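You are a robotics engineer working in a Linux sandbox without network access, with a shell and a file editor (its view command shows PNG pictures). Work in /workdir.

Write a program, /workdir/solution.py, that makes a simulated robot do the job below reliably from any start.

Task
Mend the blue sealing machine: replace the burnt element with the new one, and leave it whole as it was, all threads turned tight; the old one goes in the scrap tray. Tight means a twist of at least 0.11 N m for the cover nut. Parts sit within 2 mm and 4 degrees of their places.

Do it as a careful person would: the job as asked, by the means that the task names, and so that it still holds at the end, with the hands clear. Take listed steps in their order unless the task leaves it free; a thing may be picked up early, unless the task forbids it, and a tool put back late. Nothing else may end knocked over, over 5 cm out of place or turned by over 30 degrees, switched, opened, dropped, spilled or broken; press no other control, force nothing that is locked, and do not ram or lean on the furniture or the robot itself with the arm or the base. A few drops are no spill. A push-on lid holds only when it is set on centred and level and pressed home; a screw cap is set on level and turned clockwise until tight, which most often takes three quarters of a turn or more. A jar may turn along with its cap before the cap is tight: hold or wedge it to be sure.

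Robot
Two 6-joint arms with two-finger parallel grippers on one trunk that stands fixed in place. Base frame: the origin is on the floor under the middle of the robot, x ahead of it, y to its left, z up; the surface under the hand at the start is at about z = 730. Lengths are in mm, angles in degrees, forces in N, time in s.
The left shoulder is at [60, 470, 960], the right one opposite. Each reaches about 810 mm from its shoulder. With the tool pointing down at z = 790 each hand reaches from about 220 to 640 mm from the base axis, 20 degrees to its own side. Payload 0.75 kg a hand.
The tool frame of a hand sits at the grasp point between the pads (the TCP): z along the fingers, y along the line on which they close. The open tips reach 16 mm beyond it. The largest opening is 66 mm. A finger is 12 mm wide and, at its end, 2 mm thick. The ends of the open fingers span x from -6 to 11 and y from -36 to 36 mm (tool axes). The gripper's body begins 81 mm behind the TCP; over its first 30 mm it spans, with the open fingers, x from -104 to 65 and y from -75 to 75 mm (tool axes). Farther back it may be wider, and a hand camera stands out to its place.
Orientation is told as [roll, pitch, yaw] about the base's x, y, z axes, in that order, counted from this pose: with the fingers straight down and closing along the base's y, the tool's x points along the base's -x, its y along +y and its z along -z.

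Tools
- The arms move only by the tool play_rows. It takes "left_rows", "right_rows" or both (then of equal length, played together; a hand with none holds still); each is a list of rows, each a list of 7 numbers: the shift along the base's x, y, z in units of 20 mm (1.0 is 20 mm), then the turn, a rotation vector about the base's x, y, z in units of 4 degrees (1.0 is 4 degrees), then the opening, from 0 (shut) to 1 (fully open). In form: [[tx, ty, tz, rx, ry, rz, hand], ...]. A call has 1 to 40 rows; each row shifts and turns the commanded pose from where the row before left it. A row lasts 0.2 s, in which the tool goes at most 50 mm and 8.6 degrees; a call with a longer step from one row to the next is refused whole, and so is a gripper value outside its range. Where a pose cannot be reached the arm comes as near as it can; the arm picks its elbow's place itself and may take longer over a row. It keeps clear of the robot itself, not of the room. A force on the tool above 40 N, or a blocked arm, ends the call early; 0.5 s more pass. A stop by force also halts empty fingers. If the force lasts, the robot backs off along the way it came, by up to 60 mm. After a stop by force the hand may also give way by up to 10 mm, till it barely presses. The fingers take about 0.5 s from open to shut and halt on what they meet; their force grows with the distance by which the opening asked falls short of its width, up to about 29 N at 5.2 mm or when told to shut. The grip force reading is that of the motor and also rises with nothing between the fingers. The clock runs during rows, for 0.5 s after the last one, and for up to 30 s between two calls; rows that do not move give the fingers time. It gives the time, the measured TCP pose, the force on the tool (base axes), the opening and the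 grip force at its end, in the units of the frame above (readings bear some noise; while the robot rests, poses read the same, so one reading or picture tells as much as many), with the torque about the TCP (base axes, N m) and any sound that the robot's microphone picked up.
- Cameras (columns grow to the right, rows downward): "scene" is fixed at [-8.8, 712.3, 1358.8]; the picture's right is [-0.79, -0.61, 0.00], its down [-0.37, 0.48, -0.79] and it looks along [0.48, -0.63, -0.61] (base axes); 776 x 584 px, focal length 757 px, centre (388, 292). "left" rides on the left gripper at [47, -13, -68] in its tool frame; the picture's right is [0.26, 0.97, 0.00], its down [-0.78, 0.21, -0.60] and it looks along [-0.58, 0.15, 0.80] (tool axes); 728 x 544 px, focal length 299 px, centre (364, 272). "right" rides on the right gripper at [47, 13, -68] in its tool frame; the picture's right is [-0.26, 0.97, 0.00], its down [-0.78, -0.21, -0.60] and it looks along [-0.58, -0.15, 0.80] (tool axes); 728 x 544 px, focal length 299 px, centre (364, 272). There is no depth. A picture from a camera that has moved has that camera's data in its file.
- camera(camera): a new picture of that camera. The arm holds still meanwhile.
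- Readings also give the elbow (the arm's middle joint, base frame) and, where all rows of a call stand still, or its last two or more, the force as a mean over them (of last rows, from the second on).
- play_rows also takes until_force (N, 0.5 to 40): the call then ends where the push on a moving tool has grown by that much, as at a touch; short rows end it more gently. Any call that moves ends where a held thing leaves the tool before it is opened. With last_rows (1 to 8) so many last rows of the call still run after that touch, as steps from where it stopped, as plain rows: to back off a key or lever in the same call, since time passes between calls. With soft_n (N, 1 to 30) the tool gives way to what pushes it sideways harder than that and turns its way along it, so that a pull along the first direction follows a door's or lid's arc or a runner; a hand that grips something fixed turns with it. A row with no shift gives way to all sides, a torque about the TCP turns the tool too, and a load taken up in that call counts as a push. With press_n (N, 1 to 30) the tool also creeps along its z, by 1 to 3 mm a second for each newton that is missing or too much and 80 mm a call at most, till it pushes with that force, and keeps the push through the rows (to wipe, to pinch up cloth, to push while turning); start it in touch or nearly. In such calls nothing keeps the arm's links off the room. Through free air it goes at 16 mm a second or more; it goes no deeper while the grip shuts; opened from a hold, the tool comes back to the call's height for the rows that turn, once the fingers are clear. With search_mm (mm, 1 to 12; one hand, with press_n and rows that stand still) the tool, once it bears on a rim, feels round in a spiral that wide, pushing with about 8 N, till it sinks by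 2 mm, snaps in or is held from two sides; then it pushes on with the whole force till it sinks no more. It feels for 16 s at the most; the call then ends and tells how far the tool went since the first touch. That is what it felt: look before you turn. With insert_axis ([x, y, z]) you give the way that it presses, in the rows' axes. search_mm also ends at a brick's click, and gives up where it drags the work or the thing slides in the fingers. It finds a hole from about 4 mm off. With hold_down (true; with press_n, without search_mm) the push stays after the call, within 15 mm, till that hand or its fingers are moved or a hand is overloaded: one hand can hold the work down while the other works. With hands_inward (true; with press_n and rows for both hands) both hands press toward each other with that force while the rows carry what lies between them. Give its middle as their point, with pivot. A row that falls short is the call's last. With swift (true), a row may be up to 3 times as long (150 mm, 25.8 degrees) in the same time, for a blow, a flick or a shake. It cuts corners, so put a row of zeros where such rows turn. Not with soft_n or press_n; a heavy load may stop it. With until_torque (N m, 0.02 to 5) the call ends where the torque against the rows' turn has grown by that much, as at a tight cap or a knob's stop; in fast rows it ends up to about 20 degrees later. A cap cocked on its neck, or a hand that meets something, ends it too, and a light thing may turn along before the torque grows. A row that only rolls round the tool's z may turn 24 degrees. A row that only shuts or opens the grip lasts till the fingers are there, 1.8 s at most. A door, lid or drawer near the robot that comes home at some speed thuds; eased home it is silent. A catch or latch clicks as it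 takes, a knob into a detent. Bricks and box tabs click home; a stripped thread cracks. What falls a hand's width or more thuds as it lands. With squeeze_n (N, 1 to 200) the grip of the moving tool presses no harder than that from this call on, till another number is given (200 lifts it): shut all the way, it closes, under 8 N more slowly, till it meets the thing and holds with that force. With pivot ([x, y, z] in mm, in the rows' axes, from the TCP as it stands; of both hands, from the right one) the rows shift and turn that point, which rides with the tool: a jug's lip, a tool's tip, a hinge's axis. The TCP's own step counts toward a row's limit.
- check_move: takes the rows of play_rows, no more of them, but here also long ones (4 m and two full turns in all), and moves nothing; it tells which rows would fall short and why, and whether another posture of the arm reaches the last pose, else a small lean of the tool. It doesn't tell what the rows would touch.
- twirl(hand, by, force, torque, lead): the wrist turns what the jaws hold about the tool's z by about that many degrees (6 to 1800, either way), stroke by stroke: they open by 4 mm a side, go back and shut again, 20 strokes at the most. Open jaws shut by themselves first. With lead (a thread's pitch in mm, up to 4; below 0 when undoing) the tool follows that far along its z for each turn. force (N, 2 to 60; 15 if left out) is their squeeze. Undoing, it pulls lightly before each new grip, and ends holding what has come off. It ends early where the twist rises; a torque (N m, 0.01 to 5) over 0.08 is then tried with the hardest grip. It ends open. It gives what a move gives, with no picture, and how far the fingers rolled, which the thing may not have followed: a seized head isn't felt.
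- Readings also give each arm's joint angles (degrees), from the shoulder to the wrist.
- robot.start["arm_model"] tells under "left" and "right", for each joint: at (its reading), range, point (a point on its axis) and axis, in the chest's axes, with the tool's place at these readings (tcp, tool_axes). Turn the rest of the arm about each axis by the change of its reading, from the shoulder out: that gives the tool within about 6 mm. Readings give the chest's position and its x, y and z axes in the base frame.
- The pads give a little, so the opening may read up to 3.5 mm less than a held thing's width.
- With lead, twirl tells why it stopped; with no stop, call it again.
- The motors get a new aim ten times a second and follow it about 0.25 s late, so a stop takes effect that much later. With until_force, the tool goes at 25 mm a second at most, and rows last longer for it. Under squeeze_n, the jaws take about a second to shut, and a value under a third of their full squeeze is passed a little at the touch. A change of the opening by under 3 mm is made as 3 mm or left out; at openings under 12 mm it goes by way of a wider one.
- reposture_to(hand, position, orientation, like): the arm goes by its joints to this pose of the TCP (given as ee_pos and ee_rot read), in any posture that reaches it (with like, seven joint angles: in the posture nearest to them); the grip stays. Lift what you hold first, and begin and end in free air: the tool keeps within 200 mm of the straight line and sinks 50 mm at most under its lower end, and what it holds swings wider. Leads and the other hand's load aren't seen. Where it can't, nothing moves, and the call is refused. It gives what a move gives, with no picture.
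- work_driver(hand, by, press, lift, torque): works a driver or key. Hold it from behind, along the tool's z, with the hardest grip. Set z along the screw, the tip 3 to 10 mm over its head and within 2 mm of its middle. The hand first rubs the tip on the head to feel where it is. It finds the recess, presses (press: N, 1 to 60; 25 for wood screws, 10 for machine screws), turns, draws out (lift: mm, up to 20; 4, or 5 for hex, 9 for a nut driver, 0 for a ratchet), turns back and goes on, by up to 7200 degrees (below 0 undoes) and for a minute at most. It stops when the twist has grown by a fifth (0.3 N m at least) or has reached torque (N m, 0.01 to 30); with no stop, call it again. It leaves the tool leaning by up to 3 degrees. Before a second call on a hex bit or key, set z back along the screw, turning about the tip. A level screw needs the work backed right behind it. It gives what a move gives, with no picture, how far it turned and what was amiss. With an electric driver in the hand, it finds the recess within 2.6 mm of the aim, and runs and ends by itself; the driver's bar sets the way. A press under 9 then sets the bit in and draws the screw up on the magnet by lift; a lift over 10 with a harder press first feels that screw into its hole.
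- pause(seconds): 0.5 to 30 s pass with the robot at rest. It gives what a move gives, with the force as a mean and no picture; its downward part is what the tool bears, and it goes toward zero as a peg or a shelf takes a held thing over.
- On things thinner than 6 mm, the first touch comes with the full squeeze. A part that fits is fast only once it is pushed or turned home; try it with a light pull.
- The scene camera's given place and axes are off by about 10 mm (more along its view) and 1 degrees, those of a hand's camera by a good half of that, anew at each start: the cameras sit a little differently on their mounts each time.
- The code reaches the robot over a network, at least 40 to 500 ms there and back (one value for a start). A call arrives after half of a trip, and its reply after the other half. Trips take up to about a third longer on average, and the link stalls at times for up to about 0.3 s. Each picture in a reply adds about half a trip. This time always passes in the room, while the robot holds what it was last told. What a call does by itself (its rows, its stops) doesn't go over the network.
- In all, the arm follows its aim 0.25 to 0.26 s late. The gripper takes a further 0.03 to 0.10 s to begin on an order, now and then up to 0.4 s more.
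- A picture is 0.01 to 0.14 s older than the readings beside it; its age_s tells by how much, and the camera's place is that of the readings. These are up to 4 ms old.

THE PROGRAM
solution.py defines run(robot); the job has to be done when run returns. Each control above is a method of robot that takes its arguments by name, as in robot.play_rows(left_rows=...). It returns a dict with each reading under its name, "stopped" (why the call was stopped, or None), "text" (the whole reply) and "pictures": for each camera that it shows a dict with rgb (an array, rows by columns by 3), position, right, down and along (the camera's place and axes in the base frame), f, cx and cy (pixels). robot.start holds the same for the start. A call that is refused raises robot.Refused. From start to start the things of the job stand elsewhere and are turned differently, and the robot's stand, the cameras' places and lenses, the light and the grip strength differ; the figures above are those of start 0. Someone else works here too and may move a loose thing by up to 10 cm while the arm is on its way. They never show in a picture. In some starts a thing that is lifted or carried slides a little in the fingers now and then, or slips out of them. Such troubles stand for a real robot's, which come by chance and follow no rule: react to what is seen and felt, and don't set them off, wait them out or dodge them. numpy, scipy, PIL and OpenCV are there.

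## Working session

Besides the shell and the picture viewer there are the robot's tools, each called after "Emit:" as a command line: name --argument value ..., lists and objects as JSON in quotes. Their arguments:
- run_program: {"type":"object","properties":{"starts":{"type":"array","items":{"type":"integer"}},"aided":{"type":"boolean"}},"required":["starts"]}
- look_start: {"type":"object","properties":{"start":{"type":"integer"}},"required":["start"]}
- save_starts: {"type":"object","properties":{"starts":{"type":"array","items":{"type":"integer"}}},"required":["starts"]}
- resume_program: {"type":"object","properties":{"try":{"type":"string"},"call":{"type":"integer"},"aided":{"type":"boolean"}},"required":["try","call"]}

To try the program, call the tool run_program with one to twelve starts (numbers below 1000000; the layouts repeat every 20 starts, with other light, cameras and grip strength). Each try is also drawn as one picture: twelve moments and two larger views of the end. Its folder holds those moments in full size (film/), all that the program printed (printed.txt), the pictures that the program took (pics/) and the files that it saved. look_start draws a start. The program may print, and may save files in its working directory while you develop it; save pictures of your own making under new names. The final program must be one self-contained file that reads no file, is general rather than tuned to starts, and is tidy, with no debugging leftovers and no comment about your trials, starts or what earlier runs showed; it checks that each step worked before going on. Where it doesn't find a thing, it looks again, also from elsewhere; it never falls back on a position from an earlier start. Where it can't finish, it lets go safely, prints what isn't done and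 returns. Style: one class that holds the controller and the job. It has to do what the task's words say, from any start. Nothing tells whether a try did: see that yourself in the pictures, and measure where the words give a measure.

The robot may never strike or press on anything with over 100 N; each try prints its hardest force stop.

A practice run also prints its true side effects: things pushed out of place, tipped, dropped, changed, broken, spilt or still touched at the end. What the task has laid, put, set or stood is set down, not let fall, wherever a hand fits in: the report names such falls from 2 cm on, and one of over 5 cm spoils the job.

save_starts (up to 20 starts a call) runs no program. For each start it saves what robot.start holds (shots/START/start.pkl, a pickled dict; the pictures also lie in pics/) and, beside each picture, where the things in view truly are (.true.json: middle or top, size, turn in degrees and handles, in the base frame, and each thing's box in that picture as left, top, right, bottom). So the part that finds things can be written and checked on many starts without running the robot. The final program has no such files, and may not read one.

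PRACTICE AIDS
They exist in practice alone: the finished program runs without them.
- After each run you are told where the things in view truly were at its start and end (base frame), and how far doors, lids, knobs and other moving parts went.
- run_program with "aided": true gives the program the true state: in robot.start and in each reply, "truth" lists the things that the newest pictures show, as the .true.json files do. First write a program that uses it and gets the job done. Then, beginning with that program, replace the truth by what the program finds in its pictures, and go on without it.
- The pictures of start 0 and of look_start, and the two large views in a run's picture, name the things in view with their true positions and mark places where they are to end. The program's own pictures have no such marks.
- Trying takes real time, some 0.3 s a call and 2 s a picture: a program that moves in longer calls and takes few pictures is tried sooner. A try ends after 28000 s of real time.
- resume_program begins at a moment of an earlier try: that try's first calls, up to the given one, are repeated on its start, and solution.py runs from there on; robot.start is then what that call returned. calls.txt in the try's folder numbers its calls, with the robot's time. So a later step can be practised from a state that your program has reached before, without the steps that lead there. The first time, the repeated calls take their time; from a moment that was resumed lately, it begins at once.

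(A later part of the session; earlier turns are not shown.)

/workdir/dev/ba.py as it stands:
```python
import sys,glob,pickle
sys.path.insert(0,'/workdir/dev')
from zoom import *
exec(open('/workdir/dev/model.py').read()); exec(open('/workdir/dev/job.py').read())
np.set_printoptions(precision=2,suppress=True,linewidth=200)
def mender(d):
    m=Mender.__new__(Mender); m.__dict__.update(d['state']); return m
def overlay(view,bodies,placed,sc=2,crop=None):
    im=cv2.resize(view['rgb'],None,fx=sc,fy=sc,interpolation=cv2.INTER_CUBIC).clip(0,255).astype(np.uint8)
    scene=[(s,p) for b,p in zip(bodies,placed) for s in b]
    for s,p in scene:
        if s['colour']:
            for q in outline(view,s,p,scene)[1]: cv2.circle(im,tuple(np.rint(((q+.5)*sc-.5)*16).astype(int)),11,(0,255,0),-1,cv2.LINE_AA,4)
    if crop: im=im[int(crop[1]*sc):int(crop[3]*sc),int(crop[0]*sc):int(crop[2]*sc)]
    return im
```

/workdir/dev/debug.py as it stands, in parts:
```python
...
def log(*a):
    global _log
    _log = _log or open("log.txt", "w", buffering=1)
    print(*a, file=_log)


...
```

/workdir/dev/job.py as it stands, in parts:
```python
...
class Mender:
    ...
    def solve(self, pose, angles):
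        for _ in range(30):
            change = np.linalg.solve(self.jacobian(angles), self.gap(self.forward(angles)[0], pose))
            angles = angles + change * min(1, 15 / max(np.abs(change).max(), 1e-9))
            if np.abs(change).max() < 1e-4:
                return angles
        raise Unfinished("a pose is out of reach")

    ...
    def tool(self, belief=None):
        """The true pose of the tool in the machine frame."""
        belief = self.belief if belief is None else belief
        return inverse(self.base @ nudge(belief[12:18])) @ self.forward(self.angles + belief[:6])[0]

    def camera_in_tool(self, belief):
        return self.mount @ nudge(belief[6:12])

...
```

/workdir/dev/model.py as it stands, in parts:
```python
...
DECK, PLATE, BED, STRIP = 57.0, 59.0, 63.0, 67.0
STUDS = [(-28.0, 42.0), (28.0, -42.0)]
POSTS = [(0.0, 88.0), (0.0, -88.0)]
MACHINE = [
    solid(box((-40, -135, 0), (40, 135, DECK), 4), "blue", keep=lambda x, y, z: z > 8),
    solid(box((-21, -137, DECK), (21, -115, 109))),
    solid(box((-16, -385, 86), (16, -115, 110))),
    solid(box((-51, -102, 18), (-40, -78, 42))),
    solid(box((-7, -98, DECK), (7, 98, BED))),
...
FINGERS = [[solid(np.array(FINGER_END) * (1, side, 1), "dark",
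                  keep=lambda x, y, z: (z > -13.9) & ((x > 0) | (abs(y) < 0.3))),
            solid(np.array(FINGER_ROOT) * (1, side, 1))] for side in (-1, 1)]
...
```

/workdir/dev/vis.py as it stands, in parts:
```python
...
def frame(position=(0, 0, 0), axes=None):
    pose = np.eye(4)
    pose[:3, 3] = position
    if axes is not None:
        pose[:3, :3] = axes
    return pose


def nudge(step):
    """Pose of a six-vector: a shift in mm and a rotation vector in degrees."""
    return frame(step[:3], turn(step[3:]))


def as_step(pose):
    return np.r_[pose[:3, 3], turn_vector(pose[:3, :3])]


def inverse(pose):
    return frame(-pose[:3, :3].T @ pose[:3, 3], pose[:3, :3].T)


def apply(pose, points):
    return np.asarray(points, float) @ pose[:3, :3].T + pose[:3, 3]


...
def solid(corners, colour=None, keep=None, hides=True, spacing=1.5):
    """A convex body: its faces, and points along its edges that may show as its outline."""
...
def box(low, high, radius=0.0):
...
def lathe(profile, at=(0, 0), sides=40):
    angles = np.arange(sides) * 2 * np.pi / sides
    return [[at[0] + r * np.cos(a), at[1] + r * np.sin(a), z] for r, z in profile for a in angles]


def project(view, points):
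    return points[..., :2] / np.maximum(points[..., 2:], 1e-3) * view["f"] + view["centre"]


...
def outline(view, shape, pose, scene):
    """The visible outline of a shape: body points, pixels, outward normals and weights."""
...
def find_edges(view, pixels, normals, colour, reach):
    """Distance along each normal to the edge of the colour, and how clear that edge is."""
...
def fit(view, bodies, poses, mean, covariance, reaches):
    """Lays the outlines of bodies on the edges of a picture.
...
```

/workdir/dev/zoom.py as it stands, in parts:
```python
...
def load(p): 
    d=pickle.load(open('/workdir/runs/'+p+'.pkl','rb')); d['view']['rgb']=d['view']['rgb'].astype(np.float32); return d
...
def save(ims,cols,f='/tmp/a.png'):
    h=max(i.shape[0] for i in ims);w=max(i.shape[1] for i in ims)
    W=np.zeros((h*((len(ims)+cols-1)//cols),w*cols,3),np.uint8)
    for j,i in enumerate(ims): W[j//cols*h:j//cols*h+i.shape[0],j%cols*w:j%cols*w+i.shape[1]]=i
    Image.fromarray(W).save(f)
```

View /tmp/a.png

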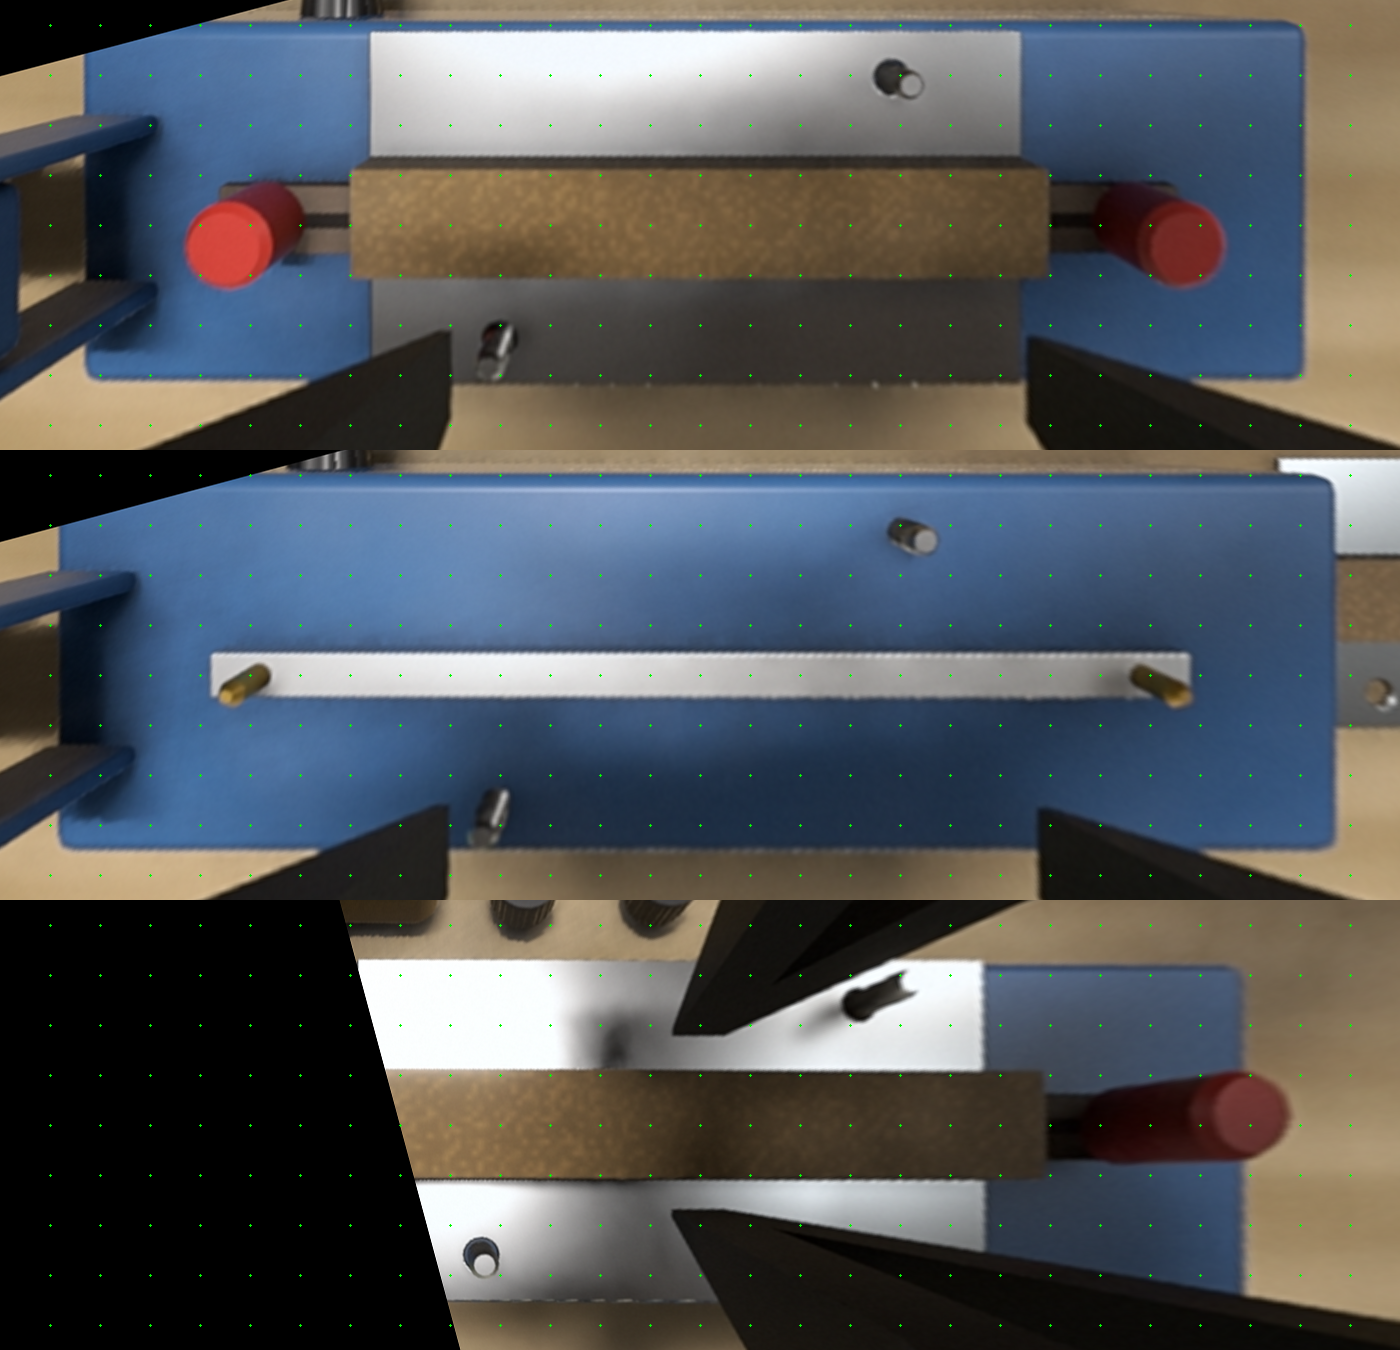

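```bash
cd /workdir; cat > dev/ba1.py <<'E'
import sys; sys.path.insert(0,'/workdir/dev')
from ba import *
BODY=[MACHINE[0],MACHINE[1],MACHINE[2],MACHINE[3]]
bed=solid(box((-4.5,-98,62),(4.5,98,63)),'not blue')
posts=[solid(lathe([(2.5,63),(2.5,72),(1.1,75)],p,20),'brown',keep=lambda x,y,z:z>64,spacing=1) for p in POSTS]
studs=[solid(lathe([(3,57),(3,71.3),(2.3,72)],p,20),'not blue',keep=lambda x,y,z:z>60,spacing=1) for p in STUDS]
ridge=solid(box((-11,-70,59),(11,70,70)),'brown',keep=lambda x,y,z:(z>69.9)&(abs(y)<69))
plate=solid(box((-38,-70,57),(38,70,59)),'not blue',keep=lambda x,y,z:(abs(y)>69.9)&(abs(x)>13)&(abs(x)<35))
bodyc=solid(box((-40,-135,0),(40,135,DECK),4),'blue',keep=lambda x,y,z:(z>8)&(abs(y)>75))
caps=[solid(lathe([(8,67),(8,81),(7,82)],p),'red') for p in POSTS]
nuts=[solid(lathe([(11,59),(11,75)],p),'dark') for p in STUDS]
def mute(s): return {**s,'colour':None}
def group(state):
    if state=='bare': return dict(body=[BODY[0]],rest=BODY[1:],bed=[bed],posts=posts,studs=studs)
    if state=='full': return dict(body=[bodyc],rest=BODY[1:],ridge=[ridge],plate=[plate],caps=caps,nuts=nuts)
    if state=='nonut': return dict(body=[bodyc],rest=BODY[1:]+[mute(s) for s in studs],ridge=[ridge],plate=[plate],caps=caps)
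def free(d,state):
    G=group(state); T=d['placed'][0]; F=[[mute(s) for s in f] for f in FINGERS]
    bodies=list(G.values())+F
    poses=lambda x:[T@nudge(x)]*len(G)+list(d['placed'][1:3])
    x,cov,found=fit(d['view'],bodies,poses,np.zeros(6),np.diag(np.array([5,5,5,2,2,2.])**2),(6,4,3,3))
    P=poses(x); scene=[(s,p) for b,p in zip(bodies,P) for s in b]; res={}
    for k,b in G.items():
        g=[];w=[]
        for s in b:
            if not s['colour']: continue
            pts,px,n,l=outline(d['view'],s,P[0],scene)
            if len(pts):
                o,c=find_edges(d['view'],px,n,s['colour'],3); g+=list(o); w+=list(l*c*(abs(o)<2))
        if sum(w)>3: g=np.array(g);mu=np.average(g,weights=w);res[k]=(mu,np.sqrt(np.average((g-mu)**2,weights=w)),sum(w))
    return T@nudge(x),cov,res,(bodies,P)
if __name__=='__main__':
    S=[(f'012_start0/look{k:03d}','bare') for k in range(28,37)]+[(f'009_start0/look{k:03d}','full') for k in range(1,8)]+[(f'008_start0/look{k:03d}','full') for k in range(7,9)]+[(f'009_start0/look{k:03d}','nonut') for k in range(27,31)]+[(f'010_start0/look{k:03d}','nonut') for k in (1,2)]
    out=[]
    for n,st in S:
        d=load(n); T,cov,res,_=free(d,st); m=mender(d)
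        print(n,as_step(inverse(d['placed'][0])@T),np.sqrt(np.diag(cov))[:3],' '.join('%s %.2f/%.2f'%(k,*v[:2]) for k,v in res.items()))
        out.append((n,T,cov,m.angles,m.width))
    pickle.dump((out,m.__dict__,d['x']),open('/tmp/free.pkl','wb'))
E
python3 dev/ba1.py
```

```text
012_start0/look028 [-0.11  0.09 -0.07 -0.06  0.3  -0.04] [0.15 0.08 0.1 ] body -0.06/0.40 bed -0.48/0.19 posts 0.07/0.69 studs -0.17/0.62
012_start0/look029 [-0.6  -0.21  0.18  0.18  0.25 -0.1 ] [0.19 0.11 0.22] body -0.01/0.30 bed -0.80/0.54 posts 0.17/0.53 studs -0.15/0.78
012_start0/look030 [ 0.42  0.3   0.25 -0.12 -0.44  0.08] [0.16 0.14 0.22] body -0.04/0.35 bed -0.83/0.19 posts 0.17/0.57 studs -0.61/0.74
012_start0/look031 [ 0.   -2.11 -0.31  0.26  0.03  0.02] [0.13 0.1  0.1 ] body 0.04/0.38 bed -0.39/0.27 posts -0.04/0.51 studs -0.76/0.56
012_start0/look032 [ 1.61 -0.52  1.38 -0.1  -1.61  0.09] [0.22 0.11 0.2 ] body -0.01/0.30 bed -0.36/0.60 posts -0.48/0.41 studs -0.40/0.52
012_start0/look033 [-0.16 -0.18 -0.    0.09  0.23 -0.01] [0.1  0.13 0.08] body 0.02/0.27 bed -0.53/0.38 posts -0.07/0.56 studs -0.35/0.64
012_start0/look034 [-0.2   0.08  0.16  0.15  0.24  0.02] [0.15 0.15 0.21] body 0.02/0.29 bed -0.47/0.37 posts 0.49/0.62 studs -0.44/0.65
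012_start0/look035 [-0.32  0.27  0.01 -0.08  0.46  0.06] [0.14 0.07 0.08] body 0.08/0.41 bed -0.52/0.21 posts -0.19/0.36 studs 0.17/0.30
012_start0/look036 [ 0.5   0.12  0.13 -0.11 -0.67 -0.01] [0.14 0.16 0.1 ] body -0.05/0.39 bed -0.67/0.20 posts -0.15/0.50 studs -0.58/0.87
009_start0/look001 [-0.04 -0.03  0.04 -0.1  -0.12 -0.03] [0.22 0.09 0.16] body -0.06/0.21 ridge -0.23/0.09 plate -0.33/0.19 caps -0.30/0.50 nuts -0.16/0.88
009_start0/look002 [-0.13  0.   -0.03 -0.07 -0.05 -0.  ] [0.15 0.05 0.08] body 0.03/0.35 ridge -0.34/0.16 plate -0.30/0.31 caps -0.40/0.64 nuts 0.14/0.74
009_start0/look003 [ 0.32  0.21 -0.29  0.09 -0.37 -0.02] [0.26 0.16 0.22] body 0.02/0.23 ridge -0.35/0.23 plate 0.16/0.16 caps -0.31/0.28 nuts -0.18/0.72
009_start0/look004 [-0.01 -0.01 -0.02  0.   -0.13  0.01] [0.14 0.05 0.08] body 0.03/0.28 ridge -0.36/0.22 plate -0.30/0.24 caps -0.37/0.61 nuts 0.26/0.71
009_start0/look005 [-0.13  0.46  0.3   0.5  -0.07  0.1 ] [0.27 0.16 0.23] body -0.08/0.24 ridge -0.10/0.20 plate -0.17/0.17 caps -0.36/0.61 nuts 0.02/0.55
009_start0/look006 [-0.12 -0.03 -0.07  0.17 -0.14  0.  ] [0.13 0.05 0.07] body -0.04/0.38 ridge -0.35/0.23 plate -0.17/0.41 caps -0.25/0.58 nuts 0.38/0.82
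009_start0/look007 [-0.22  0.02 -0.05  0.09 -0.08  0.2 ] [0.27 0.06 0.12] body -0.04/0.38 ridge -0.24/0.25 plate -0.02/0.23 caps -0.36/0.67 nuts -0.11/1.05
008_start0/look007 [-0.08  0.29 -0.65  0.31  0.11  0.01] [0.21 0.12 0.23] body -0.02/0.27 ridge -0.31/0.37 plate -1.17/0.09 caps -0.24/0.47 nuts 0.49/0.78
008_start0/look008 [-1.05  0.85  0.05  0.04 -0.25 -0.01] [0.14 0.05 0.08] body 0.05/0.11 ridge -0.51/0.40 plate -0.20/0.29 caps -0.24/0.48 nuts 0.25/0.81
009_start0/look027 [-0.17  0.01 -0.   -0.04 -0.02  0.01] [0.17 0.05 0.09] body 0.04/0.34 ridge -0.21/0.17 plate -0.32/0.26 caps -0.28/0.57
009_start0/look028 [-0.7  -0.13  0.08 -0.01 -0.12 -0.35] [0.21 0.07 0.11] body -0.10/0.39 ridge -0.10/0.17 plate -0.03/0.34 caps -0.26/0.77
009_start0/look029 [-0.21  0.04  0.07 -0.07 -0.03  0.03] [0.13 0.05 0.08] body 0.09/0.22 ridge -0.20/0.15 plate -0.37/0.41 caps -0.24/0.74
009_start0/look030 [ 0.04  0.04 -0.11  0.06 -0.2  -0.08] [0.24 0.48 0.55] body 0.00/0.07 ridge -0.05/0.18 plate -0.36/0.15 caps -0.11/0.43
010_start0/look001 [ 0.24 -0.02  0.14 -0.11 -0.26 -0.02] [0.23 0.31 0.26] body 0.03/0.12 ridge -0.02/0.24 plate -0.17/0.18 caps -0.23/0.39
010_start0/look002 [ 0.01  0.37 -0.24  0.04 -0.09 -0.08] [0.37 0.85 0.68] body 0.10/0.14 ridge -0.10/0.30 plate -0.22/0.27 caps -0.25/0.37
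```

```bash
cd /workdir; cat > /tmp/b.py <<'E'
import sys; sys.path.insert(0,'/workdir/dev')
from ba1 import *
from scipy.optimize import least_squares
out,st,x0=pickle.load(open('/tmp/free.pkl','rb'))
m=Mender.__new__(Mender); m.__dict__.update(st)
out=[o for o in out if not o[0].startswith('008')]
# finger-only hand-eye
def fingers(d,prior):
    mm=mender(d); jaws=[frame((0,s*mm.width/2,0)) for s in (-1,1)]
    return lambda x:[inverse(m.camera_in_tool(np.r_[np.zeros(6),x]))@j for j in jaws]
mean=x0[6:12].copy(); cov=np.diag(np.array([3.5,3.5,7,.4,.4,.4])**2)
print('ekf',x0[:18])
def res(p,full=False):
    R=[]
    for n,T,cov,q,w in out:
        m.angles=q; P=inverse(m.camera_in_tool(p))@inverse(m.tool(p))
        e=as_step(inverse(T)@P)
        if full: print(n,e, 'at tcp', (inverse(T)@inverse(m.camera_in_tool(p)))[:3,3]-m.tool(p)[:3,3])
        C=cov*2+np.diag(np.array([.2,.2,.2,.1,.1,.1])**2)
        R+=list(np.linalg.solve(np.linalg.cholesky(C),e))
    return np.r_[R,p[:6]/3,(p[6:12]-x0[6:12])/[3,3,.05,.4,.4,.4],p[14]/5,p[15:17]/.1]
r=least_squares(res,x0[:18]); print(r.x, np.sqrt(np.diag(np.linalg.inv(r.jac.T@r.jac)))); print(r.cost*2/len(r.fun)); res(r.x,True)
print('mount delta in tool', m.camera_in_tool(r.x)[:3,3]-m.camera_in_tool(x0)[:3,3], 'tcp shift seen', (m.camera_in_tool(x0)@inverse(m.camera_in_tool(r.x)))[:3,3])
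# shape residual by z
for key,state,S in (('caps','full',[f'009_start0/look{k:03d}' for k in range(1,8)]),('nuts','full',[f'009_start0/look{k:03d}' for k in range(1,8)]),('posts','bare',[f'012_start0/look{k:03d}' for k in range(28,37)]),('studs','bare',[f'012_start0/look{k:03d}' for k in range(28,37)]),('bed','bare',[f'012_start0/look{k:03d}' for k in range(28,37)])):
    Z=[];G=[]
    for n in S:
        d=load(n); T,cov,_,(bodies,P)=free(d,state); scene=[(s,p) for b,p in zip(bodies,P) for s in b]
        for s in group(state)[key]:
            pts,px,nn,l=outline(d['view'],s,T,scene)
            if len(pts):
                o,c=find_edges(d['view'],px,nn,s['colour'],3); k=(c>.5)&(abs(o)<2.5); Z+=list(pts[k,2]); G+=list((o*apply(T,pts)[:,2]/299)[k])
    Z=np.round(Z);G=np.array(G); print(key,[(int(z),round(float(np.median(G[Z==z])),2),int((Z==z).sum())) for z in np.unique(Z)])
E
python3 /tmp/b.py
```

```text
ekf [ 2.04  1.08 -0.98 -4.98  2.16  0.42  1.74  0.15 -0.71 -0.36 -0.29 -0.54  1.46 21.31 -3.17 -0.14 -0.25 -0.51]
[-0.    0.11  0.18 -4.68  2.1   0.17  1.59 -1.81 -0.71 -0.56 -0.06 -0.37  6.09 32.89 -1.51 -0.14  0.05  1.33] [ 3.    0.16  0.16  0.07  0.11  0.41  0.37  0.16  0.05  0.04  0.24  0.32 14.07 16.66  0.88  0.07  0.08  3.  ]
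0.8989007407425165
012_start0/look028 [ 0.05 -0.14  0.19  0.01 -0.38 -0.  ] at tcp [-0.9  -0.17  0.2 ]
012_start0/look029 [ 0.15 -0.28  0.49 -0.27 -0.32  0.03] at tcp [-0.47  0.2   0.1 ]
012_start0/look030 [-0.06  0.28  0.09  0.22 -0.05 -0.  ] at tcp [-0.13 -0.1   0.44]
012_start0/look031 [-0.11  0.31  0.59 -0.06 -0.09 -0.04] at tcp [-0.2   0.43  0.49]
012_start0/look032 [-1.16  0.58 -1.1   0.37  0.91 -0.08] at tcp [ 0.56 -0.06 -0.54]
012_start0/look033 [ 0.14 -0.25  0.28  0.02 -0.39  0.06] at tcp [-0.51 -0.28  0.26]
012_start0/look034 [ 0.17  0.21  0.23 -0.08 -0.3   0.01] at tcp [-0.37  0.35  0.33]
012_start0/look035 [ 0.49 -0.02 -0.05 -0.2  -0.58 -0.18] at tcp [-0.74  0.35  0.11]
012_start0/look036 [-0.    0.01 -0.19 -0.05  0.08  0.02] at tcp [ 0.14  0.1  -0.19]
009_start0/look001 [-0.27 -0.07  0.18  0.03  0.25 -0.01] at tcp [ 0.62 -0.18  0.12]
009_start0/look002 [-0.11 -0.02  0.03  0.16  0.14  0.06] at tcp [ 0.25 -0.41  0.03]
009_start0/look003 [ 0.06 -0.41  0.44 -0.12 -0.05 -0.02] at tcp [-0.08 -0.12  0.48]
009_start0/look004 [-0.24 -0.05 -0.28  0.12  0.2   0.02] at tcp [ 0.28 -0.36 -0.28]
009_start0/look005 [-0.07  0.1  -0.22  0.01  0.07  0.03] at tcp [ 0.11  0.07 -0.22]
009_start0/look006 [-0.2  -0.18 -0.04 -0.11  0.28 -0.04] at tcp [ 0.43  0.06 -0.06]
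009_start0/look007 [ 0.38  0.39 -0.34 -0.02  0.14 -0.12] at tcp [ 0.76  0.48 -0.29]
009_start0/look027 [-0.19  0.01 -0.14  0.12  0.25  0.06] at tcp [ 0.46 -0.3  -0.14]
009_start0/look028 [ 0.49  0.28 -0.57  0.15  0.28  0.16] at tcp [ 0.88 -0.06 -0.33]
009_start0/look029 [ 0.27 -0.04 -0.1   0.07  0.2   0.05] at tcp [ 0.64 -0.13 -0.26]
009_start0/look030 [-0.09 -1.07  0.59 -0.09  0.01  0.06] at tcp [-0.11 -0.94  0.53]
010_start0/look001 [-0.21 -0.7   0.42  0.14 -0.05 -0.08] at tcp [-0.29 -0.96  0.43]
010_start0/look002 [ 0.13 -1.51  0.66 -0.06 -0.19 -0.06] at tcp [-0.17 -1.41  0.66]
mount delta in tool [ 1.48 -0.55  1.17] tcp shift seen [-1.34  0.16 -1.  ]
caps [(67, -0.32, 201), (68, -0.3, 20), (69, -0.51, 20), (70, -0.36, 18), (72, -0.41, 20), (73, -0.32, 19), (75, -0.26, 17), (76, -0.22, 20), (78, -0.2, 20), (79, -0.04, 20), (80, -0.05, 19), (81, -0.02, 183), (82, 0.09, 19)]
nuts [(59, -0.54, 229), (60, -0.0, 21), (61, 0.16, 23), (63, 0.28, 24), (64, 0.31, 23), (66, 0.34, 23), (67, 0.33, 22), (68, 0.38, 20), (70, 0.38, 20), (71, 0.38, 20), (73, 0.48, 19), (74, 0.48, 17), (75, 0.15, 432)]
posts [(64, -0.15, 23), (66, -0.16, 46), (68, -0.15, 46), (70, -0.12, 46), (72, 0.06, 96), (73, 0.22, 23), (74, 0.32, 21), (75, 0.24, 77)]
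studs [(60, -0.04, 24), (61, -0.02, 24), (62, 0.0, 24), (63, -0.05, 22), (64, -0.02, 21), (65, -0.01, 23), (66, 0.03, 21), (67, 0.03, 21), (68, 0.01, 22), (69, -0.02, 21), (70, -0.07, 22), (71, -0.42, 75), (72, -0.86, 28)]
bed [(62, -0.17, 832), (63, -0.26, 704)]
```

```bash
cd /workdir; python3 - <<'E'
import sys,pickle; sys.path.insert(0,'/workdir/dev')
from ba import *
L=pickle.load(open('runs/003_start0/log.pkl','rb'))
for n,k,o in L:
    if n=='camera': print(list(o.keys()), o['text'][:300]); break
def plan(d,z,x0,x1,y0,y1,sc=4):
    T=d['placed'][0]
    X,Y=np.meshgrid(np.arange(x0,x1,1/sc)+.5/sc,np.arange(y0,y1,1/sc)+.5/sc,indexing='ij')
    px=project(d['view'],apply(T,np.dstack([X,Y,X*0+z]))).astype(np.float32)
    im=cv2.remap(d['view']['rgb'],px,None,cv2.INTER_CUBIC).clip(0,255); im=(255*(im/255)**.6).astype(np.uint8)
    for y in range(y0,y1,10): 
        for x in range(x0,x1,10): cv2.circle(im,(int((y-y0)*sc),int((x-x0)*sc)),1,(0,255,0),-1)
    return im
Ld=lambda k,r='012_start0':load(f'{r}/look{k:03d}')
save([plan(Ld(30),14,-150,-80,-10,230),plan(Ld(32),14,-150,-80,-10,230),plan(Ld(27),22,-170,-70,-320,-40)],1)
E
```

```text
['stopped', 'text', 'taken', 'truth', 'pictures'] taken
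```

View /tmp/a.png

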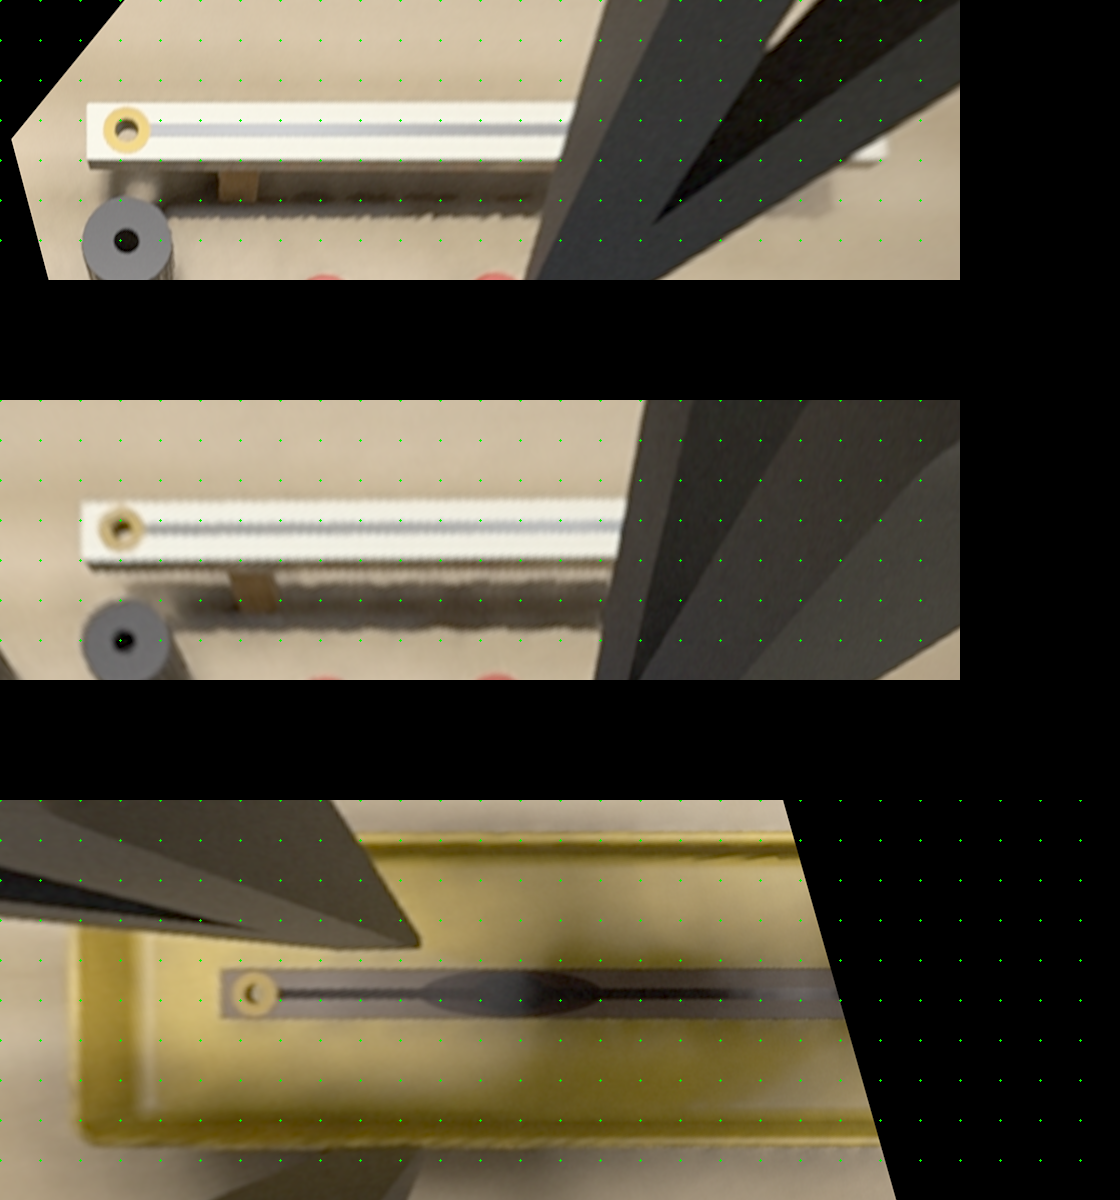

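```bash
cd /workdir; ls; ls dev runs; wc -l dev/*.py
```

```text
__pycache__
dev
pics
runs
shots
solution.py
start0
dev:
ba.py
ba1.py
base0.py
build.sh
crop.py
debug.py
fingerfit.py
job.py
kin.py
m1.py
model.py
mont.py
tools.py
vis.py
zoom.py

runs:
002_start1
003_start0
003_start4
003_start7
004_start0
005_start0
006_start0
006_start5
007_start0
008_start0
009_start0
009_start12
009_start16
009_start3
009_start7
009_start8
010_start0
011_start0
012_start0
   15 dev/ba.py
   39 dev/ba1.py
   21 dev/base0.py
    9 dev/crop.py
   82 dev/debug.py
   63 dev/fingerfit.py
  229 dev/job.py
   23 dev/kin.py
   18 dev/m1.py
   80 dev/model.py
    9 dev/mont.py
   65 dev/tools.py
  225 dev/vis.py
   27 dev/zoom.py
  905 total
```

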